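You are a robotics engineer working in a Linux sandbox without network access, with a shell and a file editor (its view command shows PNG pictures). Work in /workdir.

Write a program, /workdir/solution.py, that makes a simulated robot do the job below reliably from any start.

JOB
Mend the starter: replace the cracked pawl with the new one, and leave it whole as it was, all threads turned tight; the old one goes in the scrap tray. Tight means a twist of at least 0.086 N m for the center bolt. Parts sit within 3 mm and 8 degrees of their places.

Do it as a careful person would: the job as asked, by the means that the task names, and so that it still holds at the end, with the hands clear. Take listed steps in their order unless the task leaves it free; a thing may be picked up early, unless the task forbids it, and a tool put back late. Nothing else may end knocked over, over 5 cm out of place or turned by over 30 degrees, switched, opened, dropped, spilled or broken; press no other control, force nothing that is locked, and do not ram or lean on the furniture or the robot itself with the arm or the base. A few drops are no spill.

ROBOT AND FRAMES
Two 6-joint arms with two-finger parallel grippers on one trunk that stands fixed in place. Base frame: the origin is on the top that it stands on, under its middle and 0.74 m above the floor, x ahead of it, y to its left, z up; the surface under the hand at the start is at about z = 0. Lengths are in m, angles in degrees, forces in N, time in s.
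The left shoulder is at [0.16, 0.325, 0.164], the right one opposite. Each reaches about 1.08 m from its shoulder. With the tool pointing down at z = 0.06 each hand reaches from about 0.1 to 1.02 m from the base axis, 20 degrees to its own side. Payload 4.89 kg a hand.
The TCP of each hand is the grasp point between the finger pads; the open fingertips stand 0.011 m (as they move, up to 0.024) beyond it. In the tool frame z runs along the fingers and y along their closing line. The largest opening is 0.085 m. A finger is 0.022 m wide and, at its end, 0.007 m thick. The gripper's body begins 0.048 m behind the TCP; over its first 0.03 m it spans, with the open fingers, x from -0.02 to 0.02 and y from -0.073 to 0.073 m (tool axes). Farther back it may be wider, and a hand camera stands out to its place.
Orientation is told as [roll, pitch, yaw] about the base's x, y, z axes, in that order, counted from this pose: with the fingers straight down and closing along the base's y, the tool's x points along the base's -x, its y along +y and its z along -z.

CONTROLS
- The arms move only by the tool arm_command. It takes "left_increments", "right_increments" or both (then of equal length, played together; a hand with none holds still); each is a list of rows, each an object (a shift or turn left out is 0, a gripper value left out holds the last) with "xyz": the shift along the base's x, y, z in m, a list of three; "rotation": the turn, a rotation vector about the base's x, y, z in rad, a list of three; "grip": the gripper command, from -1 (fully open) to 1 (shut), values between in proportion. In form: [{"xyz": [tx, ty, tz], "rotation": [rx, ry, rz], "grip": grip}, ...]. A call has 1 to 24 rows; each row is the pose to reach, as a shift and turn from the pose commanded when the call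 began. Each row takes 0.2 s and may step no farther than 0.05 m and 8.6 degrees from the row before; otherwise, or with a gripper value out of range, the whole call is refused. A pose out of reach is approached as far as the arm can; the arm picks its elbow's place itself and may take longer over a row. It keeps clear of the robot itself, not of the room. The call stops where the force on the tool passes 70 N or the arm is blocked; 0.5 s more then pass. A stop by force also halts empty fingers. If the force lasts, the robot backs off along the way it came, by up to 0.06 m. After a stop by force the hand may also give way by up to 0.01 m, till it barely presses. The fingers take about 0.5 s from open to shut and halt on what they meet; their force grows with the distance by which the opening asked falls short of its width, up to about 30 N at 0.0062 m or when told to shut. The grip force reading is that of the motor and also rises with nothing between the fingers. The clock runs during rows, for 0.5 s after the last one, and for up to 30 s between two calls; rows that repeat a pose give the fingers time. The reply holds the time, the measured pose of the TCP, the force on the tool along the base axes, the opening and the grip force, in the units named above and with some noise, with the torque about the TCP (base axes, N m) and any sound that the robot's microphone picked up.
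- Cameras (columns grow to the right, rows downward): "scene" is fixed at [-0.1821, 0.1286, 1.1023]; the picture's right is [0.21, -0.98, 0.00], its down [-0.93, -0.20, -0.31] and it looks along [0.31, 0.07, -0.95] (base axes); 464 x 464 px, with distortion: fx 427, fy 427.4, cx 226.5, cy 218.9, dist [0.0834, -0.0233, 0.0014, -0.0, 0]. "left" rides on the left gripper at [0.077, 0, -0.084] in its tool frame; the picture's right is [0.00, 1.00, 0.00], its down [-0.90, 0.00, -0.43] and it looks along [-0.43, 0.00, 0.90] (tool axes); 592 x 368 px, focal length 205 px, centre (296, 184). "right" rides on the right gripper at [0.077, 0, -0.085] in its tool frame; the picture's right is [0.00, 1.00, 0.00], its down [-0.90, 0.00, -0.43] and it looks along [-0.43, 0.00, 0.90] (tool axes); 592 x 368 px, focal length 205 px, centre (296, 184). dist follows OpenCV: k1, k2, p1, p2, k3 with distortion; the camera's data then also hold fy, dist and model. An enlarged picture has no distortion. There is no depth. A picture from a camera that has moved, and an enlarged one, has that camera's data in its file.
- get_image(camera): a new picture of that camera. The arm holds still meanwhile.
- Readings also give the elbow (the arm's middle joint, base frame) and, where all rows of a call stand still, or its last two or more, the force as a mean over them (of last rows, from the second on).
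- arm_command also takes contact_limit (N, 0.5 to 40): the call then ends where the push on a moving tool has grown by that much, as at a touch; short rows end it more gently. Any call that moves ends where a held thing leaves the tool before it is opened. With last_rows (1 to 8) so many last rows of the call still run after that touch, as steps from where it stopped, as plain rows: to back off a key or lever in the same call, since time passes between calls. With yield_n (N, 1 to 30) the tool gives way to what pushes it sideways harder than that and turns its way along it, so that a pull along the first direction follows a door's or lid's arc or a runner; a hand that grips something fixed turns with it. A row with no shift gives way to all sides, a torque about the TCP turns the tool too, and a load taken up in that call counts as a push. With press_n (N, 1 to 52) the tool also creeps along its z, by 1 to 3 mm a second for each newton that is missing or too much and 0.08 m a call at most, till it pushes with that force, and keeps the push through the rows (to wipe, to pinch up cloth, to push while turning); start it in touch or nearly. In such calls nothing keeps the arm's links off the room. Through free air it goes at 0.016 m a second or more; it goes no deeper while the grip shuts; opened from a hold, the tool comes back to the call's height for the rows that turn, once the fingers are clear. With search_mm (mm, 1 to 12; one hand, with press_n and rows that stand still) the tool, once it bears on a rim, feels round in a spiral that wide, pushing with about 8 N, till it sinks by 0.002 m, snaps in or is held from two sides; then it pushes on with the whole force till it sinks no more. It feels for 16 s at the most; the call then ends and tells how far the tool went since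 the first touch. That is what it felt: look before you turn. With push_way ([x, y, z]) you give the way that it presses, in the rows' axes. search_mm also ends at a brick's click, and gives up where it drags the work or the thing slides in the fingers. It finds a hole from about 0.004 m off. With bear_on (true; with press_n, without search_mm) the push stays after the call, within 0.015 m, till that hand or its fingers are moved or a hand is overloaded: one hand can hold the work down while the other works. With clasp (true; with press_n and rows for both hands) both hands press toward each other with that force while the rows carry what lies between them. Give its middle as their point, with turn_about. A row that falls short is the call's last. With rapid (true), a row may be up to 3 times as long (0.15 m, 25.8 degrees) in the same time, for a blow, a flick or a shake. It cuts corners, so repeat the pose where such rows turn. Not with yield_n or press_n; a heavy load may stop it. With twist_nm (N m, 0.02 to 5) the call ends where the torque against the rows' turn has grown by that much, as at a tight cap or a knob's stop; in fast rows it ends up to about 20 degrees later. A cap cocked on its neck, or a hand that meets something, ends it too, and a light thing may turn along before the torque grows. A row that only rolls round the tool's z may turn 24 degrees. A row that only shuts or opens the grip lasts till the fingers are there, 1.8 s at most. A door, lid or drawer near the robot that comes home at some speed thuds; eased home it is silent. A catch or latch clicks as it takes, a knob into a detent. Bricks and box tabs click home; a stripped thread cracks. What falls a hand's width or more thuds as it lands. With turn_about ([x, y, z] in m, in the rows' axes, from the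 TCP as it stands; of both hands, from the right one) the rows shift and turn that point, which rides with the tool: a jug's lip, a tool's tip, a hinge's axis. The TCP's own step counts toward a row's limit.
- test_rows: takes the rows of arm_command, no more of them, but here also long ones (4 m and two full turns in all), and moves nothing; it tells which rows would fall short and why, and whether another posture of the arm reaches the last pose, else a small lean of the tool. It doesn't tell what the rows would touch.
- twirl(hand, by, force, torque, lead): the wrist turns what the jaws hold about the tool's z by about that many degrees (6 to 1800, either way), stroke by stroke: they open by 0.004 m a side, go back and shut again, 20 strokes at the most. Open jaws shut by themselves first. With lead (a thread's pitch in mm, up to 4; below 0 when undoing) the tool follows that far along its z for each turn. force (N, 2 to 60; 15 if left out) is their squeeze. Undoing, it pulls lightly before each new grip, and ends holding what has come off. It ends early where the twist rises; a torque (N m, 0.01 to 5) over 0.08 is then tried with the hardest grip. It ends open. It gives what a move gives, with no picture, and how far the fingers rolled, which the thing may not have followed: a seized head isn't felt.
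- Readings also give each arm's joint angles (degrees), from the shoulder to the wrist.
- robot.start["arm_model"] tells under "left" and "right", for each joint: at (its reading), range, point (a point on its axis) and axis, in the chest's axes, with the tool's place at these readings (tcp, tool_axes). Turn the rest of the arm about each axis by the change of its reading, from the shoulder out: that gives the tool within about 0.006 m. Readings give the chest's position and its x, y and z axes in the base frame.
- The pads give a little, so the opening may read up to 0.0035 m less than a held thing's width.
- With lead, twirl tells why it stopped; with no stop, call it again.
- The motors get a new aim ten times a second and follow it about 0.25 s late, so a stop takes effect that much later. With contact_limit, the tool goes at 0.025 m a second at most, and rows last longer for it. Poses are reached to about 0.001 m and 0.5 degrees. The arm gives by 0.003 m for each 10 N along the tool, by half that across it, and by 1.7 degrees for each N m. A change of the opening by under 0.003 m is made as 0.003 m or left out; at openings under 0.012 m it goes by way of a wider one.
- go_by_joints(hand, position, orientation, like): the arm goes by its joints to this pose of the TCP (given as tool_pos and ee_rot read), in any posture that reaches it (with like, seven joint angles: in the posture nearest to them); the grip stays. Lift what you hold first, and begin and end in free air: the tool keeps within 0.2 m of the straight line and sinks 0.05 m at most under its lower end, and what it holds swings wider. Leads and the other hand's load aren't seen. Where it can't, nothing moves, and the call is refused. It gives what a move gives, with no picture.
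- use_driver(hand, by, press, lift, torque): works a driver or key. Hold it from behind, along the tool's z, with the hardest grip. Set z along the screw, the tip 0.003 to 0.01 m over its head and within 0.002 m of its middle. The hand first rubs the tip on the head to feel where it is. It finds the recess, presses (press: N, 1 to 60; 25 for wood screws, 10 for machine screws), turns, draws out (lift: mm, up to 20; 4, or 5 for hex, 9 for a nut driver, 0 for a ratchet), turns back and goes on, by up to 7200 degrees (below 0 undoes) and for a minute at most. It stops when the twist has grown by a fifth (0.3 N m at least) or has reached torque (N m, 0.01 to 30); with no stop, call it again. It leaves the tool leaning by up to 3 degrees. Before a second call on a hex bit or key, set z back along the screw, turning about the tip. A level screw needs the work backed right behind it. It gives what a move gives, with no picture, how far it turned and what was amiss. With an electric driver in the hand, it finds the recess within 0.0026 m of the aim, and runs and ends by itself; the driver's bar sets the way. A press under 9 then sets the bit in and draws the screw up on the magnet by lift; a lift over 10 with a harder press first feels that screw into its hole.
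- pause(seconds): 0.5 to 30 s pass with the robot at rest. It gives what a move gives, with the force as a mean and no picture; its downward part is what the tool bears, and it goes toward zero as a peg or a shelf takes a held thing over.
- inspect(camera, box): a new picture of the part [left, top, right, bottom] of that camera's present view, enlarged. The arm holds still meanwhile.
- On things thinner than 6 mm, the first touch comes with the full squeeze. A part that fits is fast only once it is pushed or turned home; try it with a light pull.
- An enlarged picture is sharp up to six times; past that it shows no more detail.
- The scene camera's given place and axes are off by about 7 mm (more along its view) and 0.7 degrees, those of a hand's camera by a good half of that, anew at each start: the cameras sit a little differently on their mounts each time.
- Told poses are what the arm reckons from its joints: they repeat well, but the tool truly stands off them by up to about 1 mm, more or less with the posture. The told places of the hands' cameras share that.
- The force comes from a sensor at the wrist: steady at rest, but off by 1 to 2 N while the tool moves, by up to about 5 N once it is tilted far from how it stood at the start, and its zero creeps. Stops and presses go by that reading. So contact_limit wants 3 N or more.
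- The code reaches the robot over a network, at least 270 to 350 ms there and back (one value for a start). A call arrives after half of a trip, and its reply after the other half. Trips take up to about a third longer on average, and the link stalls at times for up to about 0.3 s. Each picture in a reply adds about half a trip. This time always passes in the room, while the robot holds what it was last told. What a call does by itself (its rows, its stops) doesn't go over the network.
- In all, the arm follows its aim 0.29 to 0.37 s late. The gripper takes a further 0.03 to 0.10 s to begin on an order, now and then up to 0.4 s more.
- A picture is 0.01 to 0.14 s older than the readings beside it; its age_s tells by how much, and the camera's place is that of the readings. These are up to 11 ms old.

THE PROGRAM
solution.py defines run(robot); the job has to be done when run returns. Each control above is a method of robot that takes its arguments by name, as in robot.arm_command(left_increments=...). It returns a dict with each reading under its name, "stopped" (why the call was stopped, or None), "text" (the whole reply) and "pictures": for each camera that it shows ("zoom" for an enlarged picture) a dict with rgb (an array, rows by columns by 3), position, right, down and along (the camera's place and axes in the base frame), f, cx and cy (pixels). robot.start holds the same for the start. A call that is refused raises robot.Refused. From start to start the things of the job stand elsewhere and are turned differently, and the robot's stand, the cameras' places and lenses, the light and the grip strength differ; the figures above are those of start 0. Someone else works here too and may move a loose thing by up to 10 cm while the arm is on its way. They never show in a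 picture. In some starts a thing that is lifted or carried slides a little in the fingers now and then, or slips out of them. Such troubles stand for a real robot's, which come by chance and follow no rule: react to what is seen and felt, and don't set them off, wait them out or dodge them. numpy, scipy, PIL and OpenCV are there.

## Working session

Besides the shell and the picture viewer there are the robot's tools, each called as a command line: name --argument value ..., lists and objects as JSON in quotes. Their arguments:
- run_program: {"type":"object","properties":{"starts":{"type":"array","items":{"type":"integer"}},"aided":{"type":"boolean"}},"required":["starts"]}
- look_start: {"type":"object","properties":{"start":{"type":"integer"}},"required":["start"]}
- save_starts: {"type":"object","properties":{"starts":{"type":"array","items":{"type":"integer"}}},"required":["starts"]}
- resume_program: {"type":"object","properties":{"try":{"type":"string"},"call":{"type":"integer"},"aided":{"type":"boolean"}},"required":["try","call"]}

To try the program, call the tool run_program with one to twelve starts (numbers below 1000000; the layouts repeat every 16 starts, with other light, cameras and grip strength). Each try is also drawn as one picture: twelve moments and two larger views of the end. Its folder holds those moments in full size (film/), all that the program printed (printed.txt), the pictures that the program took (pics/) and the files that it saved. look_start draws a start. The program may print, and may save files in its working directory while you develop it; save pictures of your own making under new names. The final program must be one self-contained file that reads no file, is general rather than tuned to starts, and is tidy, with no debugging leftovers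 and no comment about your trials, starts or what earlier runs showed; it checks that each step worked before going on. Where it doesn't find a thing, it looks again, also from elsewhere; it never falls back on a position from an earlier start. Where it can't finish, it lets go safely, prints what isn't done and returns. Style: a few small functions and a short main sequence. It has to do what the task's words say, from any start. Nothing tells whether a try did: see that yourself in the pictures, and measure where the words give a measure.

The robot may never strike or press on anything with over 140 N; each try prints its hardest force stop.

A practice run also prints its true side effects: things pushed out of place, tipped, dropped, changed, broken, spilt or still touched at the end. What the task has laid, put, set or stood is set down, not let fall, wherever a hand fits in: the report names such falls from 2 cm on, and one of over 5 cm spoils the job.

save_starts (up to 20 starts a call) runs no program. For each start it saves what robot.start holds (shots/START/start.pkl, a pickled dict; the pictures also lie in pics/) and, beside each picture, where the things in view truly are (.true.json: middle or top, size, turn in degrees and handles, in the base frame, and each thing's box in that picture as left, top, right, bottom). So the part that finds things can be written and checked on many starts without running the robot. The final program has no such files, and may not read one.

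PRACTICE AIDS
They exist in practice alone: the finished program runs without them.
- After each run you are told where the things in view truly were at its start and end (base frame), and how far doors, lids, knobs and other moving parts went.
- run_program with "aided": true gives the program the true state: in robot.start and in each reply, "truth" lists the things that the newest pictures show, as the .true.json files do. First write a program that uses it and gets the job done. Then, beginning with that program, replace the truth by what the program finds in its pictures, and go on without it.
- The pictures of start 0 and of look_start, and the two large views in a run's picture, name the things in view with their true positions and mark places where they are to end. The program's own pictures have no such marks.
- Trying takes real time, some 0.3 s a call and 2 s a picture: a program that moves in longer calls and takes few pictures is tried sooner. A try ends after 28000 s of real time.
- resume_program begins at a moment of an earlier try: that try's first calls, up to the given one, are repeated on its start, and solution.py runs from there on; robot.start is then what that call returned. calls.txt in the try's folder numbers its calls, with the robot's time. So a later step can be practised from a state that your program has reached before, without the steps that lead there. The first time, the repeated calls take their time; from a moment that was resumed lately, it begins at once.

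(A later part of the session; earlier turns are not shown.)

```bash
cd /workdir; cat src/c_vision.py
```

```text
# ---------------------------------------------------------------- seeing

class View:
    """A picture with its camera. `screens` lists the (shape, pose) that stand in the way."""

    def __init__(self, picture, camera=None, screens=()):
        self.rgb, self.camera, self.screens = np.float32(picture['rgb']), camera, list(screens)
        if camera is None:
            axes = np.transpose([picture[key] for key in ('right', 'down', 'along')])
            self.camera = pose(*picture['position'])
            self.camera[:3, :3] = Rotation.from_matrix(axes).as_matrix()
        self.eye, self.focus = self.camera[:3, 3], picture['f']
        lens = [(picture['f'], 0, picture['cx'] - 0.5),
                (0, picture.get('fy', picture['f']), picture['cy'] - 0.5), (0, 0, 1)]
        self.matrix = np.float32(lens @ inv(self.camera)[:3])

    def project(self, points):
        q = apply(self.matrix, points)
        return q[..., :2] / np.maximum(q[..., 2:], 1e-3)

    def scale(self, point):
        """Pixels to the metre at the point."""
        return self.focus / norm(point - self.eye)

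    def shows(self, points):
        uv = self.project(points)
        return ((uv > 2) & (uv < np.array(self.rgb.shape[1::-1]) - 3)).all(-1)

    def read(self, image, points):
        """The image's values where the points appear; 0 outside the picture."""
        uv = np.float32(self.project(points))
        flat = uv.reshape(-1, 2)
        flat = np.pad(flat, ((0, -len(flat) % 1000), (0, 0))).reshape(-1, 1000, 2)
        values = cv2.remap(image, flat, None, cv2.INTER_LINEAR)
        return values.ravel()[:uv.size // 2].reshape(uv.shape[:-1])

    def edges(self, shape, T, others=()):
        """The shape's edge points that show when it stands at T, and their normals in the picture."""
        points = apply(T, shape.points)
        keep = self.shows(points)
        for screen, place in [(shape, T), *self.screens, *others]:
            keep &= ~screen.hides(place, points, self.eye)
        points, ways = points[keep], shape.ways[keep] @ T[:3, :3].T
        along = self.project(points + ways * MM) - self.project(points)
        return points, along[:, ::-1] * (1, -1) / (norm(along, axis=1, keepdims=True) + 1e-9)

    def colours(self):
        """Maps from 0 to 1 of the colours that matter, judged against that of the bench."""
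        bench = grid((0.1, 0, 0), 0.2, 0.008)
        u, v = self.project(bench[self.shows(bench)]).astype(int).T
        wood = np.median(self.rgb[v, u][self.rgb[v, u, 0] > 1.3 * self.rgb[v, u, 2] + 40], 0)
        r, g, b = np.log((self.rgb + 8) / (wood + 8)).transpose(2, 0, 1)

        def ramp(x, a, b):
            return np.clip((x - a) / (b - a), 0, 1)

        red, rough = ramp(r - g, 0.2, 0.5), cv2.morphologyEx(g, cv2.MORPH_GRADIENT, np.ones((3, 3)))
        wood = (ramp(abs(r - g), 0.2, 0.1) * ramp(abs(g - b), 0.35, 0.2) * ramp(abs(r - b), 0.4, 0.25)
                * ramp(g, -0.9, -0.6))
        return {'red': red, 'yellow': ramp(g - b, 0.25, 0.5), 'ink': np.maximum(red, ramp(g, -0.3, -0.6)),
                'grey': ramp(b - r, 0.1, 0.3) * ramp(g, 0.1, -0.1),
                'white': ramp(b - r, 0.2, 0.45) * ramp(g, -0.15, 0.1),
                'wood': wood, 'bare': wood * ramp(rough, 0.35, 0.2)}

    def greyness(self):
        return np.clip((0.48 - np.log((self.rgb[..., 0] + 8) / (self.rgb[..., 2] + 8))) / 0.18, 0, 1)

    def steely(self, shape, T, shifts):
        """From 0 to 1, how well the colour suits a steel part that has tumbled to T, for each of the shifts."""
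        if shape.steel is None or tilt_of(T) < LEAN:
            return 1
        return np.minimum(self.read(self.greyness, shifts[:, None] + apply(T, shape.steel)).mean(1) / 0.6, 1)

    def share(self, colour, places, points):
        """For each place, the share of the points about it that show the colour."""
        return self.read(self.colours[colour], places[:, None] + np.float32(points)).mean(1)


def grid(centre, half, step):
    offsets = np.arange(-half, half + step / 2, step)
    return np.float32([(x, y, 0) for x in offsets for y in offsets] + np.array(centre))


def spot(views, shape):
    """The pose on the bench at which the pictures' colours best match the thing's looks."""
    step, turn = (0.012, 4) if shape is LEAFLET else (0.004, 360)
    places, found = grid((0.1, 0, 0), 0.42, step), []
    for T in turned([pose()], turn):
        total = 0
        for view in views:
            score = np.prod([view.share(colour, places, apply(T, points)) for colour, points in LOOKS[shape]], 0)
            size = 1 + 2 * int(0.016 / step)
            total += score + cv2.dilate(score.reshape(-1, round(len(score) ** 0.5)), np.ones((size, size))).ravel()
        found.append((total.max(), pose(*places[total.argmax()]) @ T))
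    return max(found, key=lambda item: item[0])[1]


def nearest_edges(view, points, normals, reach):
    """For each point, how many pixels along its normal the picture has an edge, and how clear it is."""
    steps = np.arange(-np.ceil(reach) - 1.5, np.ceil(reach) + 2, 0.5)
    uv = np.float32(view.project(points)[:, None] + normals[:, None] * steps[:, None])
    profile = cv2.remap(cv2.GaussianBlur(view.rgb, (0, 0), 0.7), uv, None, cv2.INTER_CUBIC,
                        borderMode=cv2.BORDER_REPLICATE)
    slope = norm(np.diff(np.sqrt(np.maximum(profile, 0) + 5), axis=1), axis=2) * 2
    left, mid, right = slope[:, :-2], slope[:, 1:-1], slope[:, 2:]
    offsets = steps[1:-2] + 0.25 + 0.25 * (left - right) / np.minimum(left - 2 * mid + right, -1e-6)
    clear = np.clip((mid - 0.1) / 0.3, 0, 1) * (mid >= np.maximum(left, right))
    pick = np.arange(len(mid)), (clear * np.sqrt(mid) * np.exp(-(offsets / reach) ** 2)).argmax(1)
    return np.clip(offsets[pick], -99, 99), clear[pick]


def fit(views, shape, T, slack, others=()):
    """Moves the shape from T until its edges lie on the pictures': (share of edges that do, pose).

    slack: how far off T may be in x, y, z, yaw, pitch and roll.
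    """
    frame = upright(T)
    slack, x, start = np.array(slack, float), np.zeros(6), inv(frame) @ T
    scale = views[-1].scale(T[:3, 3])
    for reach in np.geomspace(np.clip(1.5 * slack[0] * scale, 3, 25), 2, 10):
        stiffness, pull, hits = np.eye(6), -x, []
        for view in views:
            points, normals = view.edges(shape, T, others)
            if len(points) < 12:
                continue
            offsets, clear = nearest_edges(view, points, normals, reach)
            local, uv = apply(inv(frame @ pose(*x * slack)), points), view.project(points)
            slopes = np.transpose([((view.project(apply(frame @ pose(*(x + d) * slack), local)) - uv)
                                    * normals).sum(1) * 10 for d in np.eye(6) / 10])
            weighted = slopes.T * clear / (1 + (2 * offsets / reach) ** 2) * 400 / reach ** 2 / len(points)
            stiffness, pull = stiffness + weighted @ slopes, pull + weighted @ offsets
            clear *= view.steely(shape, T, np.zeros((1, 3)))
            hits += list(clear * (abs(offsets) < 1 + 0.15 * MM * scale * len(views)))
        x += np.linalg.solve(stiffness, pull)
        T = frame @ pose(*x * slack) @ start
    return sum(hits) / (len(hits) + 5 * len(views) - 4), T


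def best_fit(views, shape, poses, slack, others=()):
    return max((fit(views, shape, T, slack, others) for T in poses), key=lambda item: item[0])


def search(view, shape, rests, places, step, others=()):
    """The likeliest poses of the shape: each of the rests at the best of the places, `step` apart."""
    centre = np.median(places, 0)
    smooth = cv2.GaussianBlur(np.sqrt(view.rgb + 5), (0, 0), 1)
    dx, dy = (cv2.Sobel(smooth, -1, *order, scale=1 / 8) for order in ((1, 0), (0, 1)))
    whole, maps = np.hypot(norm(dx, axis=2), norm(dy, axis=2)) + 1e-6, []
    size = 1 + 2 * int(step * view.scale(centre) / 2)
    for c, s in circle(1, 16)[:8]:
        across = norm(c * dx + s * dy, axis=2)
        clear = np.clip((across - 0.08) / 0.25, 0, 1) * (across / whole) ** 8
        maps.append(cv2.blur(cv2.dilate(np.float32(clear), np.ones((size, size))), (size, size)))
    found = []
    for rest in rests:
        points, normals = view.edges(shape, pose(*centre) @ rest, others)
        some = slice(None, None, 1 + len(points) // 70)
        points, bins = np.float32(points[some] - centre), np.arctan2(*normals[some].T[::-1]) * 8 / np.pi
        score = sum((view.read(maps[k], places[:, None] + points[bins.round() % 8 == k]).sum(1)
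                     for k in set(np.int32(bins.round() % 8))), np.zeros(len(places))) * view.steely(shape, rest, places)
        found.append((score.max() / max(len(points), 12), pose(*places[score.argmax()]) @ rest))
    return [T for _, T in sorted(found, key=lambda item: -item[0])]
```

```bash
cd /workdir; cat src/d_hand.py
```

```text
# ---------------------------------------------------------------- moving

CAMERA = pose(-0.077, 0, 0.0845, 90, 0, 154.5)      # in the hand's frame, as built
CARRY_Z = 0.094     # at this height of the TCP a held part passes over the starter's bare post,
CLEAR_Z = 0.115     # at this one the fingers pass over its bolt
HIGH_Z = 0.33       # and at this one over the leaflet
# Balls (x, y, z, radius) that wrap the hand, in its frame.
HAND_BALLS = np.array([(0, -0.04, 0, 0.02), (0, 0.04, 0, 0.02), (0, -0.045, 0.06, 0.035),
                       (0, 0.045, 0.06, 0.035), (-0.077, 0, 0.095, 0.035), (0, 0, 0.15, 0.045),
                       (0, 0, 0.25, 0.05)])
WRIST_BALL = (0, 0, 0.29, 0.11)


class Hand:
    """One arm. For planning, its upright poses are (x, y, z, twist of the wrist)."""

    def __init__(self, robot, name, places):
        self.robot, self.name, self.places = robot, name, places
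        self.side = 1 if name == 'left' else -1
        self.home = pose(0.27, 0.86 * self.side, HIGH_Z, 90 * self.side)
        self.lookout = pose(0.22, 0, HIGH_Z, 90 * self.side)
        self.mount, self.held_width, self.shut = CAMERA, None, False
        self.aim = np.zeros((4, 4))     # the pose last commanded, as far as it is known
        self.note(robot.start)

    def note(self, reply):
        self.reply, self.width = reply, reply[self.name + '_gripper_width']
        self.pose = pose(*reply[self.name + '_tool_pos'], *reply[self.name + '_ee_rot'][::-1])
        error = abs(self.aim - self.pose)
        if error[:3, 3].max() > 1.5 * MM or error.max() > 0.02:
            self.aim = self.pose
        if self.held_width and self.width < self.held_width - 4 * MM:
            self.held_width = None
            raise Trouble('a part slipped out of the fingers')
        return reply['stopped']

    def rows(self, poses):
        axes = Rotation.from_matrix([T[:3, :3] for T in (self.aim, *poses)])
        turns, summed = (axes[1:] * axes[0].inv()).as_rotvec(), (axes[1:] * axes[:-1].inv()).as_rotvec().cumsum(0)
        turns = np.where(norm(summed, axis=1, keepdims=True) < 3.1, turns, summed)
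        return {self.name + '_increments': [{'xyz': (T - self.aim)[:3, 3].tolist(), 'rotation': turn.tolist()}
                                            for T, turn in zip(poses, turns)]}

    def follow(self, poses, **options):
        """Goes through the poses; returns why it stopped short, if it did."""
        for i in range(0, len(poses), 22):
            reply = self.robot.arm_command(**self.rows(poses[i:i + 22]), **options)
            self.aim = goal = poses[i:i + 22][-1]
            if self.note(reply) or norm((goal - self.pose)[:3, 3]) > 0.02:
                return reply['stopped'] or 'out of reach'
            self.aim = 0.7 * self.aim + 0.3 * self.pose

    def line(self, goal, step):
        shift = (goal - self.aim)[:3, 3]
        start, end = Rotation.from_matrix([self.aim[:3, :3], goal[:3, :3]])
        turn = (end * start.inv()).as_rotvec()
        n = int(max(norm(shift) / step, np.degrees(norm(turn)) / 7)) + 1
        poses, shares = np.repeat([goal], n, 0), np.arange(1 - n, 1)[:, None] / n
        poses[:, :3, 3] += shares * shift
        poses[:, :3, :3] = (Rotation.from_rotvec(shares * turn) * end).as_matrix()
        return poses

    def go(self, goal):
        """Moves straight to the goal through free air."""
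        if self.follow(self.line(goal, 0.015 if self.held_width else 0.04)):
            raise Trouble('the arm was held up')

    def rise(self, z):
        self.go(above(self.pose, max(z - self.pose[2, 3], 0)))

    def settle(self, goal):
        """Comes down to the goal, again if need be: the joints stick in smaller moves."""
        self.go(goal)
        for _ in range(3):
            if apart(goal, self.pose) > 0.3 * MM:
                self.go(above(goal, 0.004))
                self.go(goal)

    def feel(self, goal, limit=4):
        """Moves gently to the goal or to the first touch; returns the way left."""
        self.follow(self.line(goal, 2 * MM), contact_limit=limit)
        return norm((goal - self.pose)[:3, 3])

    def jaws(self, width):
        self.held_width, self.shut = None, width == 0
        rows = [{'grip': float(np.clip(1 - 2 * width / 0.085, -1, 1))}]
        self.note(self.robot.arm_command(**{self.name + '_increments': rows}))
        return self.width

    def heading(self, ways):
        """The direction of the arm's plane when the TCP is at these places."""
        x, y = ways[..., 0] - 0.06, ways[..., 1] - 0.42 * self.side
        return np.degrees(np.arctan2(y, x) + self.side * np.arcsin(np.minimum(0.133 / np.hypot(x, y), 1)))

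    def config(self, T):
        return np.r_[T[:3, 3], wrap(yaw_of(T) - self.heading(T[:3, 3]))]

    def crowding(self, configs):
        """A cost for being near the leaflet, the robot's pole, the arm's own base or a wall shelf."""
        heading = self.heading(configs)
        arm = np.array([(-0.1, 0.127 * self.side, 0.242, 0.065), (-0.25, 0.127 * self.side, 0.33, 0.05)])
        from_base = norm(configs[..., :2] - (0.06, 0.42 * self.side), axis=-1)
        cost = (np.maximum(0.235 - from_base, 0) / 0.01) ** 2
        for balls, yaw in ((HAND_BALLS, heading + configs[..., 3]), (arm, heading)):
            c, s = np.cos(np.radians(yaw))[..., None], np.sin(np.radians(yaw))[..., None]
            bx, by, bz, radius = balls.T
            points = configs[..., None, :3] + np.stack([c * bx - s * by, s * bx + c * by, bz + 0 * c], -1)
            x, y, z = np.moveaxis(points, -1, 0)
            pole = np.hypot(x - np.clip(x, -0.09, np.where(z < 0.15, 0.05, 0)), y) - 0.035
            wall = np.where(z + radius > 0.5, 0.35, 0.42) - abs(x)
            near = (np.maximum(radius + 0.04 - pole, 0) ** 2 + np.maximum(radius - wall, 0) ** 2) / 0.02 ** 2
            if LEAFLET in self.places:
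                gap = LEAFLET.distance(self.places[LEAFLET], points) - radius
                near += (np.maximum(0.035 - gap, 0) / 0.004) ** 2
            cost += near.sum(-1)
        return cost

    def routes(self, goal):
        """Ways to the goal, best first: up, across by at most one waypoint, and down."""
        start, end, ways = self.config(self.pose), self.config(goal), []
        low = CARRY_Z if self.held_width else CLEAR_Z
        for z in (low, 0.2, HIGH_Z) if LEAFLET in self.places else (HIGH_Z,):
            a, b = (np.r_[c[:2], max(c[2], z), c[3]] for c in (start, end))
            middle = (a + b) / 2
            vias = [(x, y * self.side) for x in (0.12, 0.16, 0.2, 0.25, 0.3) for y in (-0.12, 0, 0.12, 0.35)]
            ways += [[start, a, np.r_[via, middle[2], twist], b, end] for via in [middle[:2]] + vias
                     for twist in (a[3], middle[3], b[3], -120, 0, 120)]
        ways = np.array(ways)
        shares = np.linspace(0, 1, 9)[1:, None]
        dense = (ways[:, :-1, None] * (1 - shares) + ways[:, 1:, None] * shares).reshape(len(ways), -1, 4)
        length = norm(np.diff(dense, axis=1, prepend=ways[:, :1]) * (1, 1, 1, 0.001), axis=2)
        cost = (length * (1 + 5 * dense[..., 2] * bool(self.held_width) + self.crowding(dense))).sum(1)
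        return ways[np.argsort(cost)]

    def poses(self, way, step, turn):
        """Poses along the way, at most `step` and `turn` apart."""
        fine = np.vstack([np.linspace(a, b, 60) for a, b in zip(way, way[1:])])
        fine[:, 3] += self.heading(fine)
        moves = np.diff(fine, axis=0, prepend=fine[:1])
        clock = np.cumsum(np.maximum(norm(moves[:, :3], axis=1) / step, abs(moves[:, 3]) / turn))
        legs = np.r_[0, clock[59::60]]
        ticks = np.concatenate([np.linspace(a, b, int(b - a + 1.99))[1:] for a, b in zip(legs, legs[1:])])
        return [pose(*(np.interp(t, clock, column) for column in fine.T)) for t in np.r_[ticks, legs[-1]]]

    def route(self, goal, sweep=0):
        """A way that the robot can follow to the goal, where it can then turn by `sweep`; or None."""
        then = [goal @ pose(yaw=sweep * share) for share in (0.25, 0.5, 0.75, 1)]
        for way in self.routes(goal)[:16:4]:
            rows = self.rows(self.poses(way, 0.16, 45)[-20:] + then)
            if 'every row is in reach' in self.robot.test_rows(**rows)['text']:
                return way

    def ranked(self, goals, start, sweep=0):
        """The goals within the wrist's range: first those with room around them and near the start."""
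        configs = np.reshape([self.config(T) for T in goals], (-1, 4))
        swept = configs[:, None] + np.linspace(0, sweep, 5)[:, None] * (0, 0, 0, 1)
        twist = abs(swept[..., 3]).max(1)
        cost = self.crowding(swept).mean(1) + norm((configs - self.config(start)) * (20, 20, 0, 0.01), axis=1)
        return [goals[i] for i in np.argsort(cost + np.maximum(twist - 130, 0) / 15)
                if twist[i] < (162 if tilt_of(goals[i]) < LEAN else 90)]

    def travel(self, goal):
        """Goes round what is in the way to the goal, and lightly down the last stretch."""
        way = self.route(goal)
        if way is None:
            raise Trouble('there is no way for the arm')
        if tilt_of(self.pose) > 0.8:
            self.rise(0.06)
            self.go(upright(self.pose))
        if self.follow(self.poses(way[:-1], 0.025 if self.held_width else 0.045, 7.5)):
            raise Trouble('the arm was held up')
        self.go(above(goal, max(CARRY_Z - goal[2, 3], 0)))
        if goal[2, 3] < CARRY_Z and self.follow(self.line(goal, 5 * MM), contact_limit=6):
            raise Trouble('something is in the way')

    def park(self):
        """Draws back from the wall, rises and swings out to the side."""
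        if apart(self.pose, self.home) > 0.01:
            if LEAFLET not in self.places:
                self.go(pose(min(self.pose[0, 3], 0.3), *self.pose[1:3, 3], yaw_of(self.pose)))
            self.travel(self.home)

    def look(self, point, half):
        """A picture from the hand's camera that shows at least `half` around the point."""
        self.note(self.robot.pause(seconds=0.5))
        x, y, z = apply(inv(self.pose @ self.mount), point)
        h = np.clip(204.7 * half / z, 31, 184)
        w = h * 592 / 368
        u, v = np.clip(296 + 204.7 * x / z, w, 592 - w), np.clip(184 + 204.7 * y / z, h, 368 - h)
        reply = self.robot.inspect(camera=self.name, box=[float(k) for k in (u - w, v - h, u + w, v + h)])
        return View(reply['pictures']['zoom'], self.pose @ self.mount, [(fingers_shape(self.width), self.pose)])

    def calibrate(self):
        """Measures how the camera sits on its mount from a picture of the fingers."""
        for width in (0.07, 0.06, 0.08):
            fingers = fingers_shape(self.jaws(width))
            view = self.look(self.pose[:3, 3], 0.038)
            view.screens, rests = [], [pose(z=z * MM, yaw=yaw_of(self.pose)) for z in range(-12, 13)]
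            found = search(view, fingers, rests, grid(self.pose[:3, 3], 0.011, 0.7 * MM), 0.7 * MM)
            score, T = best_fit([view], fingers, found[:3], (MM, MM, MM, 0.4, 0.4, 0.4))
            if score > 0.85:
                self.mount = inv(T) @ view.camera
                return
        raise Trouble('the camera does not show the fingers')
```

```bash
cd /workdir; cat src/e_job.py
```

```text
# ---------------------------------------------------------------- finding things

FLAT = (1.5 * MM, 1.5 * MM, 0.2 * MM, 4, 0.3, 0.3)      # how far a first guess may be off
LEANING = (3 * MM, 3 * MM, 5 * MM, 8, 10, 10)


def lies_flat(thing, T):
    return tilt_of(T) < 3 and thing.foot(T)[2, 3] < 0.003


def sits(part, T, seat):
    return tilt_of(T) < 5 and norm((part.foot(T) - seat)[:3, 3]) < 0.002


class Bench:
    """Where the things are, and which hand works among them; the other one is parked."""

    def __init__(self, robot):
        self.robot, self.places, self.views, self.held = robot, {}, [], None
        self.hand, self.idle = (Hand(robot, name, self.places) for name in ('left', 'right'))
        self.mishaps = []               # where the hand was each time that something went wrong

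    def use(self, hand):
        if hand is self.idle:
            self.hand.park()
            self.hand, self.idle = self.idle, self.hand
        if hand.mount is CAMERA:
            hand.travel(hand.lookout)
            hand.calibrate()

    def either_hand(self):
        for hand in (self.hand, self.idle):
            self.use(hand)
            yield hand

    def survey(self, things):
        """Looks over the whole bench and notes roughly where these things are."""
        for hand in sorted((self.hand, self.idle), key=lambda hand: -hand.side * hand.pose[1, 3]):
            hand.park()
        self.views = [View(self.robot.inspect(camera='scene', box=[0, 0, 464, 464])['pictures']['zoom'])]
        across = spot(self.views, STARTER)[1, 3] * self.hand.side < 0
        self.use(self.hand if across else self.idle)
        self.hand.jaws(0)
        for turn in (0, 90, 180):
            self.hand.travel(self.hand.lookout @ pose(yaw=turn * self.hand.side))
            self.views.append(self.hand.look(self.hand.pose[:3, 3] * (1, 1, 0), 1))
        for thing in things:
            self.note(thing, spot(self.views, thing) @ pose(yaw=yaw_of(self.places.get(thing, pose()))))

    def load(self, thing):
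        """The parts that lie on a thing."""
        T, radius = self.places.get(thing), {STARTER: 0.075, TRAY: 0.06, PLATE: 0.012}.get(thing, 0)
        return [part for part, P in self.others(thing)
                if T is not None and part.grips and apart(P, T) < radius and P[2, 3] > T[2, 3] + 0.007]

    def note(self, thing, T):
        for part in self.load(thing):
            self.places[part] = T @ inv(self.places[thing]) @ self.places[part]
        self.places[thing] = T

    def others(self, thing):
        return [item for item in self.places.items() if item[0] is not thing]

    def accept(self, thing, views, poses, *slacks):
        """Notes the pose that fits the picture, if one does; a later slack has to give a clearly better fit."""
        fits = [best_fit(views, thing, poses, slack, self.others(thing)) for slack in slacks]
        score, T = fits[np.argmax([score - 0.1 * i for i, (score, _) in enumerate(fits)])]
        if score > 0.75:
            self.note(thing, T)
        return score > 0.75

    def see(self, thing, view=None):
        """Measures where exactly a thing is that should be in view; tells whether it is there."""
        T = self.places[thing]
        view = view or self.hand.look(T[:3, 3], max(thing.radius + 0.012, 0.035))
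        turns = {PLATE: [0], WASHER: [0], BOLT: range(-30, 30, 5)}.get(thing, range(-10, 11, 2))
        rests = [pose(yaw=turn) @ pose(*-T[:3, 3]) @ T for turn in turns]
        found = search(view, thing, rests, grid(T[:3, 3], 0.006, MM), MM, self.others(thing))
        return self.accept(thing, [view], [T] + found[:2], (MM, MM, 0.2 * MM, 2, 0.3, 0.3))

    def guesses(self, thing, view, centre, half):
        """The likeliest poses of a thing within `half` of the centre, going by one picture."""
        places = grid(centre[:3, 3] * (1, 1, 0), half, 1.5 * MM)
        rests = thing.rests or [pose(yaw=yaw_of(self.places[thing]) + turn) for turn in range(-60, 60, 2)]
        if thing.grips:
            for base, level in ((TRAY, 0.004), (STARTER, 0.026)):
                places[base.distance(self.places[base], places + (0, 0, 0.002)) < 0, 2] = level
            for other, place in self.others(thing):
                if thing is not PLATE and other not in ON_PLATE:
                    places = places[other.distance(place, places + (0, 0, 0.007)) > 0.002]
        return search(view, thing, rests, places, 1.5 * MM)[:8] if len(places) else []

    def reachable(self, goals, start, widths=(0.085,), part=None, sweep=0):
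        """Those poses, the easiest first, that the working hand can get to without meeting a thing."""
        shapes = [fingers_shape(width) for width in widths]
        points = np.vstack([points for fingers in shapes for points in (fingers.points[::3], fingers.corners)])
        balls = np.vstack([np.c_[points, np.full(len(points), MM)], HAND_BALLS[2:], WRIST_BALL])
        free = (T for T in self.hand.ranked(goals, start, sweep)
                if all((other.distance(place, apply(T, balls[:, :3])) > balls[:, 3]).all()
                       for other, place in self.others(part)))
        return (T for T in itertools.islice(free, 8) if self.hand.route(T, sweep) is not None)

    def stand_over(self, place, away_from):
        """Brings a hand to where it looks down on the place from a new side; tells whether one gets there."""
        stations = [pose(*place[:2, 3]) @ T for T in turned([pose(0.035, 0, 0.125)], 30)]
        stations = [T for T in stations if all(apart(T, former) > 0.04 for former in away_from)] or stations
        for hand in self.either_hand():
            for station in self.reachable(stations, hand.pose):
                hand.jaws(0.085)
                hand.travel(station)
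                return True
        return False

    def seek(self, thing, centre, half):
        """Looks for a thing within `half` of the centre: from three sides, unless it is large and lies flat."""
        stations, views, found = [], [], [self.places[thing]]
        if thing in ON_PLATE:
            found = [self.places[PLATE] @ ON_PLATE[thing] @ pose(yaw=yaw) for yaw in range(0, 60, 10)]
        while len(views) < 3 and self.stand_over(centre, stations):
            stations.append(self.hand.pose)
            views.append(self.hand.look(centre[:3, 3] * (1, 1, 0), thing.radius + half))
            likely = self.guesses(thing, views[-1], centre, half)
            found += likely
            if likely and thing not in ON_PLATE and self.accept(thing, views[-1:], likely, FLAT):
                if lies_flat(thing, self.places[thing]):
                    return True
        return len(views) > 1 and self.accept(thing, views, found, FLAT, LEANING)

    def locate(self, thing):
        """Finds a thing: near where it should be, more widely, round about, and all again after a survey."""
        if thing in self.load(STARTER):
            self.locate(STARTER)
            if self.see(thing):
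                return self.places[thing]
        for _ in range(2):
            believed, ring = self.places[thing], [] if thing in (STARTER, TRAY) else circle(0.17, 6)
            for shift, half in [((0, 0), 0.05), ((0, 0), 0.11)] + [(xy, 0.1) for xy in ring]:
                if self.seek(thing, pose(*shift) @ believed, half):
                    if half < 0.1 or self.seek(thing, self.places[thing], 0.02):
                        return self.places[thing]
            self.places[thing] = believed
            self.survey([thing] if thing in LOOKS else [])
        raise Trouble(f'the {thing.name} is not to be found')

    def free_spots(self, part):
        """Places with bare bench to set the part down, turned anew: near it, towards the bench's middle."""
        spots, T = grid((0.1, 0, 0), 0.3, 0.015), self.places[part]
        patch = at(np.vstack([circle(radius) for radius in range(6, 46, 6)]), 0)
        free = np.max([view.share('bare', spots, patch) for view in self.views], 0) > 0.96
        for other, place in self.others(part):
            if other not in self.load(part):
                free &= other.distance(place, spots) > 0.06
        spots = sorted(spots[free], key=lambda spot: norm(spot - (0.18, 0, 0)) + 0.8 * norm(spot - T[:3, 3]))
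        return [pose(*spot, yaw_of(T) + turn) for spot in spots[:60:2] for turn in range(45, 316, 30)]


# ---------------------------------------------------------------- handling parts

HOVER = 0.022       # how far above a grip the hand stops to take a close look
PLAY = 0.012        # how much wider than a part the jaws open
TIP = 58            # a part that lies on its side falls onto its face when set down at this slant
SLANTED = pose(yaw=90) @ pose(0.0035, 0, 0.0062, pitch=-35) @ pose(z=0.024)     # a grip that rights a lying bolt


def plan(bench, part, spots, tip=False, anyhow=False):
    """The hand's poses for taking the part and for setting it on one of the spots, or None."""
    T, foot = bench.places[part], part.foot(bench.places[part])
    proper, askew = ([foot @ grip for grip in grips] for grips in (part.grips, turned(part.grips[:1], 15)))
    if part is BOLT and tip and tilt_of(T) < 140:
        proper = [foot @ SLANTED]
    elif tilt_of(T) > LEAN:
        proper = [S for S in proper if abs(S[:3, 1] @ T[:3, 2]) < 0.25 and (not tip or S[:3, 0] @ T[:3, 2] < 0.3)]
    widths = [part.width + PLAY, part.width]
    for hand in bench.either_hand():
        near = hand.pose @ pose(yaw=50 * len(bench.mishaps))
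        for start in itertools.chain(bench.reachable(proper, near, widths, part),
                                     bench.reachable(askew * anyhow, near, widths + [0.025, 0.01], part)):
            grip = inv(foot) @ start
            if tip:
                grip = upright(grip) @ pose(pitch=TIP)
                corners = apply(grip @ inv(start) @ T, part.corners)
                lowest = corners[corners[:, 2] < corners[:, 2].min() + 0.0025]
                grip = pose(*-lowest[:, :2].mean(0), 0.003 - lowest[:, 2].min()) @ grip
            for end in bench.reachable([spot @ grip for spot in spots], start, widths, part):
                return start, end


def line_up_stack(hand, goal):
    """Pinches plate, washer and bolt from one stand and crosswise, which brings them onto one axis."""
    for turn in (np.copysign(90, -hand.config(goal)[3]), 0):
        hand.go(above(goal @ pose(yaw=turn), HOVER))
        for part, height, width in ((PLATE, 0, 0.03), (WASHER, 0.0097, 0.021), (BOLT, 0.019, 0.0135)):
            if hand.feel(above(goal @ pose(yaw=turn), height)) > 0.003 or abs(hand.jaws(0) - width) > 0.003:
                raise Trouble(f'the {part.name} is not in the stack')
            hand.jaws(width + PLAY)
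        hand.jaws(PLATE.width + PLAY)


def pick(bench, part, start):
    """Takes the part with the hand at about `start`, after a close look unless it has tumbled."""
    hand, grip = bench.hand, inv(part.foot(bench.places[part])) @ start
    hand.jaws(part.width + PLAY)
    hand.travel(above(start, HOVER))
    if tilt_of(bench.places[part]) < 5 and not bench.see(part):
        raise Trouble(f'the {part.name} is not where it was')
    T = bench.places[part]
    goal, askew = part.foot(T) @ grip, not any(np.allclose(grip, proper, atol=0.01) for proper in part.grips)
    if part is PLATE and lies_flat(part, T) and len(bench.load(part)) == 2:
        line_up_stack(hand, goal)
    hand.go(above(goal, 0.014))
    if hand.feel(goal) > 0.003 or not (0.008 if askew else part.width - 0.003) < hand.jaws(0) < part.width + 0.003:
        raise Trouble(f'the {part.name} is not in the jaws')
    hand.held_width, bench.held = hand.width, (part, inv(goal) @ T)
    hand.feel(above(goal, HOVER), limit=12)


def aim(bench, base, seat):
    """Looks at the base and the held part; returns the hand's pose that brings the part to the seat."""
    hand, (part, held) = bench.hand, bench.held
    bench.note(part, hand.pose @ held)
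    if not bench.see(base):
        raise Trouble(f'the {base.name} is not where it was')
    bench.note(part, hand.pose @ held)
    if bench.see(part):
        bench.held = part, inv(hand.pose) @ bench.places[part]
    return upright(bench.places[base]) @ seat @ inv(part.foot(bench.places[part])) @ upright(hand.pose)


def put(bench, end):
    """Sets the held part down with the hand at `end`; on the starter or tray it takes aim first."""
    hand, (part, held) = bench.hand, bench.held
    base = next((base for base in (STARTER, TRAY) if apart(end, bench.places[base]) < 0.05), None)
    seat = base and inv(upright(bench.places[base])) @ part.foot(end @ held)
    hand.travel(above(end, HOVER))
    for offset in np.vstack([(0, 0), (0, 0), circle(0.8 * MM, 4)]):
        goal = (aim(bench, base, seat) if base else end) @ pose(*offset)
        if base is STARTER:
            hand.settle(above(goal, 0.018))
        if hand.feel(above(goal, -0.002)) < (0.004 if base is STARTER else 0.007):
            return release(bench)
        hand.go(above(goal, HOVER))
    raise Trouble(f'the {part.name} does not go down')


def release(bench):
    """Opens the jaws and draws them up."""
    hand = bench.hand
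    if bench.held:
        bench.note(bench.held[0], hand.pose @ bench.held[1])
    bench.held = None
    hand.jaws(hand.width + PLAY)
    hand.go(above(hand.pose, HOVER if tilt_of(hand.pose) < 10 else 0.07))


def let_go(bench):
    """After a mishap: sets down whatever is still in the jaws, and gets the hand clear."""
    hand = bench.hand
    bench.mishaps.append(hand.pose)
    hand.note(bench.robot.pause(seconds=1))
    if hand.held_width:
        part, held = bench.held
        bench.note(part, hand.pose @ held)
        grip = inv(part.foot(bench.places[part])) @ upright(hand.pose)
        for end in bench.reachable([spot @ grip for spot in bench.free_spots(part)], hand.pose, [hand.width], part):
            hand.travel(above(end, 0.005))
            break
    if hand.shut and hand.width > 0.005:
        hand.feel(above(hand.pose, 0.02 - hand.pose[2, 3]))
    release(bench)
    hand.rise(CLEAR_Z)


def bring(bench, part, base, seats, is_there):
    """Brings the part to a seat on the base; by way of the bench if it must be set right or handed over."""
    bench.locate(part)
    for _ in range(8):
        if is_there(bench.places[part]):
            return
        T, way = bench.places[part], None
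        spots = [bench.places[base] @ seat for seat in seats] if base else bench.free_spots(part)
        if base in (TRAY, None) or tilt_of(T) < 3 and part not in bench.load(STARTER):
            way = plan(bench, part, spots)
        elif tilt_of(T) > LEAN:
            way = plan(bench, part, spots if part is BOLT and tilt_of(T) < 140 else bench.free_spots(part), tip=True)
        way = way or plan(bench, part, bench.free_spots(part), anyhow=True)
        if not way:
            raise Trouble(f'no hand can take the {part.name}')
        pick(bench, part, way[0])
        put(bench, way[1])
        if tilt_of(bench.places[part]) > 5 or not bench.see(part):
            bench.locate(part)
    raise Trouble(f'the {part.name} does not get to its place')


# ---------------------------------------------------------------- the bolt

TIGHT = 0.12        # N m, with a margin


def touch_bolt(bench, sweep):
    """Sets the shut jaws on the bolt, free to turn by `sweep`; returns how far its head stands proud."""
    starts = [upright(bench.places[STARTER]) @ T for T in turned([pose(z=CLEAR_Z)], 15)]
    for hand in bench.either_hand():
        for start in bench.reachable(starts, hand.pose, sweep=sweep):
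            hand.jaws(0.06)
            hand.travel(start)
            if not bench.see(STARTER):
                bench.locate(STARTER)
                raise Trouble('the starter is not where it was')
            hand.jaws(0)
            flush = pose(*bench.places[STARTER][:2, 3], BOLT_TOP + finger_reach(0), yaw_of(start))
            hand.go(above(flush, 0.011))
            hand.feel(above(flush, -0.004))
            return (hand.pose - flush)[2, 3]
    raise Trouble('the bolt is out of reach')


def press_turn(hand, degrees):
    """Turns the touched bolt by bearing on its head, which also pins the starter down.

    The fingertips slip before the thread is strained. Returns how far the wrist turned till the twist was tight.
    """
    start, press = hand.aim, {'press_n': 30, 'bear_on': True}
    hand.follow([hand.aim] * 14, **press)
    hand.follow([hand.aim @ pose(yaw=yaw) for yaw in np.linspace(0, degrees, 22)], twist_nm=TIGHT, **press)
    free = wrap(yaw_of(hand.pose) - yaw_of(start))
    if abs(degrees - free) > 10:
        hand.follow([hand.aim @ pose(yaw=yaw) for yaw in np.linspace(0, degrees - free, 22)], **press)
    hand.go(above(start @ pose(yaw=degrees), 0.025))
    return abs(free)


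def twirl(hand, turns):
    """Takes the touched bolt by its flats and twirls it in, or out; returns what the robot felt."""
    top = hand.aim
    hand.go(above(top, 0.004))
    hand.jaws(0.024)
    hand.feel(above(top, -0.006))
    felt = hand.note(hand.robot.twirl(hand=hand.name, by=360 * turns, lead=np.sign(turns), force=20))
    if felt and hand.width < 0.016:
        hand.feel(above(hand.pose, -0.006))
    hand.jaws(0.03)
    hand.go(pose(*top[:2, 3], CLEAR_Z, yaw_of(hand.pose)))
    return felt or ''


# ---------------------------------------------------------------- the job

def missing_from_plate(bench):
    """Looks at the plate; returns which of the washer and the bolt are not on it."""
    plate, before, missing = bench.places[PLATE], dict(bench.places), []
    loose = 0.006 * sits(PLATE, plate, bench.places[STARTER] @ PLATE_SEAT)
    bench.places.update({WASHER: plate @ ON_PLATE[WASHER], BOLT: above(plate @ ON_PLATE[BOLT], loose)})
    view = bench.hand.look(bench.places[WASHER][:3, 3], 0.035)
    for part in (BOLT, WASHER):
        if not bench.see(part, view) or apart(bench.places[part], plate) > 0.0045:
            lost = pose(*[bench.places[STARTER], *bench.mishaps][-1][:2, 3], -1)
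            bench.places[part] = before[part] if apart(before[part], plate) > 0.012 else lost
            missing.insert(0, part)
    return missing


def size_up(bench):
    """find the starter, the new pawl and the tray"""
    bench.places.clear()
    bench.survey(list(LOOKS))
    starter = bench.locate(STARTER)
    bench.places[PLATE] = starter @ PLATE_SEAT
    bench.places.update({part: starter @ PLATE_SEAT @ T for part, T in ON_PLATE.items()})
    view = bench.hand.look(starter[:3, 3], 0.06)
    seats = turned([PAWL_SEAT], 60)
    toes = np.array([apply(starter @ seat, np.array([0.017, 0.001, 0.012])) for seat in seats])
    whitest = seats[view.read(cv2.blur(view.rgb[..., 2], (7, 7)), toes).argmax()]
    bench.seats = {NEW_PAWL: pose(yaw=180) @ whitest, GOOD_PAWL: whitest}
    for pawl, seat in zip((OLD_PAWL, GOOD_PAWL), bench.seats.values()):
        bench.places[pawl] = starter @ seat @ pawl.rests[0]


def slacken_bolt(bench):
    """slacken the center bolt"""
    bench.flush = touch_bolt(bench, 60)
    press_turn(bench.hand, 60)


def undo_bolt(bench):
    """unscrew the center bolt"""
    for _ in range(5):
        touch_bolt(bench, 180)
        if 'come off' in twirl(bench.hand, -3.3):
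            return bench.places.update({BOLT: above(bench.places[PLATE] @ ON_PLATE[BOLT], 0.006)})
    raise Trouble('the bolt does not come out')


def lift_plate(bench):
    """set the friction plate aside with its washer and bolt"""
    bring(bench, PLATE, None, [], lambda T: lies_flat(PLATE, T))
    for part in missing_from_plate(bench):
        bring(bench, part, PLATE, turned([pose(z=0.012)], 15), lambda T: part in bench.load(PLATE) and tilt_of(T) < 25)


def scrap_old_pawl(bench):
    """put the cracked pawl in the scrap tray"""
    bench.locate(TRAY)
    seats = [pose(x, y, 0.004) @ T for x in (-0.025, 0, 0.025) for y in (-0.018, 0, 0.018) for T in turned([pose()], 30)]
    bring(bench, OLD_PAWL, TRAY, seats, lambda T: OLD_PAWL in bench.load(TRAY) and T[2, 3] < 0.02)


def seat_pawls(bench):
    """set the new pawl on its pin"""
    for pawl, seat in bench.seats.items():
        bring(bench, pawl, STARTER, [seat], lambda T: sits(pawl, T, bench.places[STARTER] @ seat))


def refit_plate(bench):
    """put the friction plate, washer and bolt back"""
    if bench.mishaps:
        lift_plate(bench)
        seat_pawls(bench)
    bring(bench, PLATE, STARTER, turned([PLATE_SEAT], 30), lambda T: sits(PLATE, T, bench.places[STARTER] @ PLATE_SEAT))
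    if missing_from_plate(bench):
        raise Trouble('the stack came apart')


def tighten_bolt(bench):
    """tighten the center bolt"""
    for _ in range(10):
        proud = touch_bolt(bench, -180) - bench.flush
        if proud > 0.9 * MM:
            twirl(bench.hand, min(proud / MM - 0.4, 3))
        elif press_turn(bench.hand, -150) < 30:
            return
    raise Trouble('the bolt does not get tight')


STEPS = [size_up, slacken_bolt, undo_bolt, lift_plate, scrap_old_pawl, seat_pawls, refit_plate, tighten_bolt]


def attempt(bench, step, tries=4):
    """Does a step, again after a mishap; tells whether it is done."""
    for _ in range(tries):
        try:
            step(bench)
            return True
        except (Trouble, bench.robot.Refused) as trouble:
            print(f'While trying to {step.__doc__}: {trouble}.')
            with contextlib.suppress(Trouble, bench.robot.Refused):
                let_go(bench)
    return False


def run(robot):
    bench = Bench(robot)
    left = list(itertools.dropwhile(lambda step: attempt(bench, step), STEPS))
    with contextlib.suppress(Trouble, robot.Refused):
        bench.hand.park()
    print('Not done: ' + '; '.join(step.__doc__ for step in left) + '.' if left else 'The starter is mended.')
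```

```bash
cd /workdir; cat src/dbg.py; cat e11.py; cat ed.py; cat sq.sh; cat lg.sh; cat t22.py; ls runs | tail -30
```

```text
# ================= development only
import json as _json, time as _time, pickle as _pickle, traceback as _tb, sys as _sys
def six(T):
    e=Rotation.from_matrix(T[:3,:3]).as_euler('xyz',degrees=True); return np.round(np.r_[T[:3,3]*1000,e[::-1]],1).tolist()
_LOG=open('log.txt','w')
def log(*a):
    print('[%d %.0f]'%(SPY.n,SPY.last['clock']),*a,file=_LOG,flush=True)
class Spy:
    def __init__(s,robot):
        s.robot=robot; s.start=robot.start; s.Refused=robot.Refused; s.n=0; s.log={}; s.last=dict(robot.start); s.truth={}; s.take(robot.start)
    def take(s,r):
        for t in r.get('truth',[]) or []: s.truth[t['name']]=t
    def __getattr__(s,name):
        f=getattr(s.robot,name)
        def g(**k):
            r=f(**k); s.take(r)
            s.n+=1
            if name!='test_rows': s.last.update({a:b for a,b in r.items() if a.startswith(('left_','right_','clock'))})
            if name!='test_rows' and r.get('stopped'): log('   stop:',str(r['stopped'])[:130])
            for l in r.get('text','').split('\n'):
                if 'sound' in l[:12] or 'heard' in l: log('   SOUND',l[:100]); print('SOUND',s.last['clock'],l[:80])
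            return r
        return g
_NAMES={STARTER:'recoil starter',TRAY:'scrap tray',PLATE:'friction plate',OLD_PAWL:'cracked pawl',NEW_PAWL:'new pawl',GOOD_PAWL:'starter pawl',BOLT:'center bolt',WASHER:'spacer washer'}
def tru(*names):
    return ' '.join('%s %s y%g t%g;'%(n.split()[-1],np.round(np.array(t['centre'])*1000).astype(int).tolist(),t['yaw'],t['tilt']) for n in names for t in [SPY.truth.get(n)] if t and 'centre' in t)
def _wrap(owner,name,show):
    f=owner[name] if isinstance(owner,dict) else getattr(owner,name)
    def g(*a,**k):
        t=_time.process_time(); r=f(*a,**k); m=show(r,*a,**k)
        if m is not None: log(name,m,'(%.0fs)'%(_time.process_time()-t) if _time.process_time()-t>3 else '')
        return r
    g.__name__=name
    if isinstance(owner,dict): owner[name]=g
    else: setattr(owner,name,g)
_NV=[0]
def _fitlog(r,views,shape,poses,slack,others=()):
    view=views[-1]
    _NV[0]+=1
    _pickle.dump(dict(rgb=cv2.imencode('.png',view.rgb.astype('uint8'))[1],camera=view.camera,matrix=view.matrix,focus=view.focus,shape=shape.name,T=r[1],T0=poses[0],score=r[0],
        screens=[(abs(s.corners[8,1]) if 0 else getattr(s,'w',None),T) for s,T in view.screens],others=[(s.name,T) for s,T in others],truth=dict(SPY.truth)),open('v%03d.pkl'%_NV[0],'wb'))
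    return 'v%d %s %.2f %s | %s'%(_NV[0],shape.name,r[0],six(r[1]),tru(_NAMES.get(shape,'')))
_fs=fingers_shape
def fingers_shape(w):
    s=_fs(w); s.w=w; return s
_wrap(globals(),'best_fit',_fitlog)
_wrap(Hand,'feel',lambda r,h,*a,**k:'left %.1f at %s F %s'%(r*1000,six(h.pose),h.reply[h.name+'_force']))
_wrap(Hand,'jaws',lambda r,h,w:'%.1f gf %s'%(r*1000,h.reply[h.name+'_grip_force']) if w==0 and r>0.002 else None)
_wrap(Hand,'travel',lambda r,h,T:'%s %s tw %.0f crowd %.1f'%(h.name,six(h.pose)[:4],h.config(h.pose)[3],h.crowding(h.config(h.pose))))
_wrap(Hand,'route',lambda r,h,T,*a:'NONE %s %s'%(h.name,six(T)[:4]) if r is None else None)
_wrap(globals(),'touch_bolt',lambda r,*a:'%.1f | %s'%(r*1000,tru('center bolt','spacer washer','friction plate','recoil starter')))
_wrap(globals(),'press_turn',lambda r,*a:'%.0f'%(r,))
_wrap(globals(),'plan',lambda r,b,part,spots,*a,**k:'%s %s %s %s'%(part.name,a,k,r and (six(r[0]),six(r[1]))))
_at=attempt
def attempt(bench,step,tries=4):
    import io
    with contextlib.redirect_stdout(io.StringIO()) as f: r=_at(bench,step,tries)
    t=f.getvalue()
    if t: print(step.__name__+':','|'.join(l.split(': ')[-1][:34] for l in t.strip().split('\n')))
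    return r
_Ti=Trouble.__init__
def _ti(s,*a):
    _Ti(s,*a); log('TROUBLE',*a,tru('center bolt','spacer washer','friction plate','new pawl','cracked pawl'))
Trouble.__init__=_ti
def _step(f):
    def g(bench):
        log('=====',f.__name__)
        _pickle.dump(dict(places={s.name:T for s,T in bench.places.items()},hand=bench.hand.name,mounts={h.name:(None if h.mount is CAMERA else h.mount) for h in(bench.hand,bench.idle)},
            seat=getattr(bench,'seats',{}).get(NEW_PAWL),flush=getattr(bench,'flush',0),n=SPY.n,views=[(v.rgb.astype('uint8'),v.camera,v.matrix,v.focus) for v in bench.views]),open('state_%s.pkl'%f.__name__,'wb'))
        return f(bench)
    g.__name__=f.__name__; g.__doc__=f.__doc__
    return g
STEPS[:]=map(_step,STEPS)
def restore(robot,path):
    d=_pickle.load(open(path,'rb')); robot.start=robot.pause(seconds=0.5); b=Bench(robot); S={s.name:s for s in globals().values() if isinstance(s,Shape)}
    b.places.update({S[n]:T for n,T in d['places'].items()}); b.seats={NEW_PAWL:d['seat'],GOOD_PAWL:pose(yaw=180)@d['seat']}; b.flush=d.get('flush',0)
    if b.hand.name!=d['hand']: b.hand,b.idle=b.idle,b.hand
    for h in (b.hand,b.idle):
        if d['mounts'][h.name] is not None: h.mount=d['mounts'][h.name]
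    for rgb,cam,m,f in d['views']:
        v=View.__new__(View); v.rgb=np.float32(rgb); v.camera=cam; v.eye=cam[:3,3]; v.matrix=m; v.focus=f; v.screens=[]; b.views.append(v)
    return b
_run=run
def run(robot):
    global SPY
    SPY=Spy(robot)
    try: globals().get('exp',_run)(SPY)
    except Exception: log(_tb.format_exc()); print('CRASH',_tb.format_exc()[-200:])
    print('end',SPY.last['clock'],'cpu %.0f'%_time.process_time())
import random
DROP=[None,0]
_travel=Hand.travel
def _t(h,goal):
    if DROP[0] is not None and h.held_width and abs(h.held_width-0.03)<0.002:
        S=h.places[STARTER]
        if (apart(goal,S)<0.02)==DROP[1]:
            f,DROP[0]=DROP[0],None
            way=h.route(goal); ps=h.poses(way[:-1],0.025,7.5)
            i=min(range(len(ps)),key=lambda i:abs(apart(ps[i],S)-f)+(ps[i][2,3]<0.09))
            h.follow(ps[:i+1]); d=1000*apart(h.pose,S)
            h.jaws(0.036); h.robot.pause(seconds=1); h.jaws(0); h.look(h.pose[:3,3],1)
            print('drop%d %.0f t%.0f'%(DROP[1],d,SPY.last['clock']),' '.join('%s z%.0f t%g'%(n.split()[-1][0],SPY.truth[n]['centre'][2]*1000,SPY.truth[n]['tilt']) for n in ('friction plate','spacer washer','center bolt')))
            raise Trouble('DROP')
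    return _travel(h,goal)
Hand.travel=_t
def exp(robot):
    random.seed(int(robot.start['pictures']['scene']['rgb'].sum())+1)
    DROP[:]=random.uniform(0.0,0.13),random.random()<0.35
    _run(robot)
def edit(p,pairs):
    s=open(p).read()
    for a,b in pairs:
        assert s.count(a)==1,(a,s.count(a)); s=s.replace(a,b)
    open(p,'w').write(s)
def swap(p,a,b,new):
    s=open(p).read(); i=s.index(a); j=s.index(b,i+1); open(p,'w').write(s[:i]+new+s[j:])
# usage: sq.sh run from to [n]: condensed log
sh lg.sh $1 $2 $3 210 | grep -v -e travel -e ' starter 0\.9' -e ' starter 1\.0' -e fingers -e 'route NONE' | sed 's/; plate.*//; s/spacer //; s/center //; s/ -0\.0/ 0/g; s/ 0\.0 0\.0\]/]/g; s/\([0-9]\)\.[0-9]\([] ]\)/\1\2/g; s/ F \[.*//; s/^\[[0-9]* /[/' | awk '{k=$0; sub(/^.*\| /,"",k); if (k==p && $0 ~ /\|/) sub(/ \| .*/,""); if ($0 ~ /\|/) p=k; print}' | head -${4:-40}
# usage: lg.sh run from_time to_time
awk -v a=$2 -v b=${3:-99999} '{t=$2+0} t>=a && t<=b' /workdir/runs/$1/log.txt | grep -v -e 'force on the tool changed' | sed 's/best_fit //; s/friction //; s/, / /g; s/ *$//' | cut -c1-${4:-170}
from off import *
def views(run,step):
    d=pickle.load(open(f'runs/{run}/state_{step}.pkl','rb')); out=[]
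    for rgb,cam,m,f in d['views']:
        v=View.__new__(View); v.rgb=np.float32(rgb); v.camera=cam; v.eye=cam[:3,3]; v.matrix=m; v.focus=f; v.screens=[]; out.append(v)
    return out,d
spots=grid((0.1,0,0),0.42,0.004); n=round(len(spots)**.5)
patch=at(np.vstack([circle(r,8) for r in (2,5,8)]),4)
def bare(vs): return np.max([v.share('bare',spots,patch) for v in vs],0)
ims=[]
for k,step in ((61,'lift_plate'),(52,'lift_plate'),(55,'refit_plate'),(53,'lift_plate')):
    a,_=views(f'031_start{k}','slacken_bolt'); b,d=views(f'031_start{k}',step)
    A,B=bare(a),bare(b); D=A-B
    ims+=[cv2.resize(np.uint8(np.dstack([B,B,A]).reshape(n,n,3)[::-1,::-1]*255),None,fx=2,fy=2,interpolation=0)]
    o=[]
    for _ in range(7):
        i=D.argmax(); o.append('%.2f@%d,%d'%(D[i],*(spots[i][:2]*1000))); D[norm(spots-spots[i],axis=1)<0.04]=0
    print(k,' '.join(o))
mont(ims,4)
028_start45
028_start46
028_start47
029_start33
029_start35
029_start42
030_start33
030_start48
030_start50
030_start51
030_start52
030_start53
030_start55
030_start56
030_start57
030_start59
030_start61
030_start62
031_start33
031_start48
031_start50
031_start51
031_start52
031_start53
031_start55
031_start56
031_start57
031_start59
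031_start61
031_start62
```

```bash
cd /workdir; ls runs/031_start55 | grep -v '^v[0-9]' ; sh lg.sh 031_start55 60 330 230 | grep -v travel | head -50; grep -n twirl runs/031_start55/calls.txt | head
```

```text
calls.txt
film
film.png
log.txt
pics
printed.txt
solution.py
state_lift_plate.pkl
state_refit_plate.pkl
state_scrap_old_pawl.pkl
state_seat_pawls.pkl
state_size_up.pkl
state_slacken_bolt.pkl
state_undo_bolt.pkl
[40 67] v2 starter 0.98 [54.6 -183.4 0.3 17.2 -0.2 -0.0] | starter [43 -195 27] y137 t0;
[42 70] ===== slacken_bolt
[49 78] v3 starter 0.99 [54.3 -183.2 0.2 17.3 -0.1 -0.0] | starter [43 -195 27] y137 t0;
[52 84] feel left 4.2 at [53.7 -183.3 91.2 -12.6 0.3 -0.2] F [0.4 0.7 0.4]
[52 84] touch_bolt 0.2 | bolt [54 -183 53] y137 t0; washer [54 -183 54] y137 t0; plate [54 -183 44] y137 t0; starter [43 -195 27] y137 t0;
[55 94] press_turn 60
[55 94] ===== undo_bolt
[63 106] v4 starter 1.00 [54.5 -183.4 0.3 17.3 -0.1 0.0] | starter [43 -196 27] y137 t0;
[66 112] feel left 4.3 at [54.5 -182.8 91.3 -132.8 0.0 0.1] F [-0.5 0.8 0.5]
[66 112] touch_bolt 0.3 | bolt [54 -184 54] y-163 t0; washer [54 -184 54] y137 t0; plate [54 -184 44] y137 t0; starter [43 -196 27] y137 t0;
[69 117] feel left 0.5 at [54.3 -183.1 85.7 -132.8 0.0 0.1] F [-0.2 0.2 0.0]
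[80 197] v5 starter 0.99 [54.0 -182.3 0.4 18.0 -0.0 0.0] | starter [43 -195 27] y138 t0;
[83 203] feel left 7.1 at [53.9 -182.5 94.1 -132.9 0.0 0.2] F [0.2 0.4 0.8]
[83 203] touch_bolt 3.1 | bolt [54 -183 56] y46 t0; washer [54 -183 54] y138 t0; plate [54 -183 44] y138 t0; starter [43 -195 27] y138 t0;
[86 208] feel left 0.4 at [53.7 -182.4 88.4 -132.4 0.0 0.2] F [-0.2 0.2 0.3]
[97 288] v6 starter 1.00 [54.0 -182.1 0.4 18.1 -0.0 0.0] | starter [43 -194 27] y138 t0;
[100 293] feel left 9.6 at [54.0 -182.1 96.6 -132.1 0.1 0.2] F [-0.1 0.0 0.3]
[100 293] touch_bolt 5.6 | bolt [54 -182 59] y-103 t0; washer [54 -182 54] y138 t0; plate [54 -182 44] y138 t0; starter [43 -194 27] y138 t0;
[103 298] feel left 0.5 at [54.2 -182.0 90.2 -132.1 0.1 0.2] F [-0.2 0.7 0.2]
[104 320]    stop: it has come off its thread and is still held
[105 322] feel left 0.5 at [53.7 -181.7 90.5 78.1 -0.3 0.1] F [-1.0 1.5 -1.1]
[107 325] ===== lift_plate
70:70 182.7 s twirl
87:87 272.9 s twirl
104:104 320.4 s twirl
```

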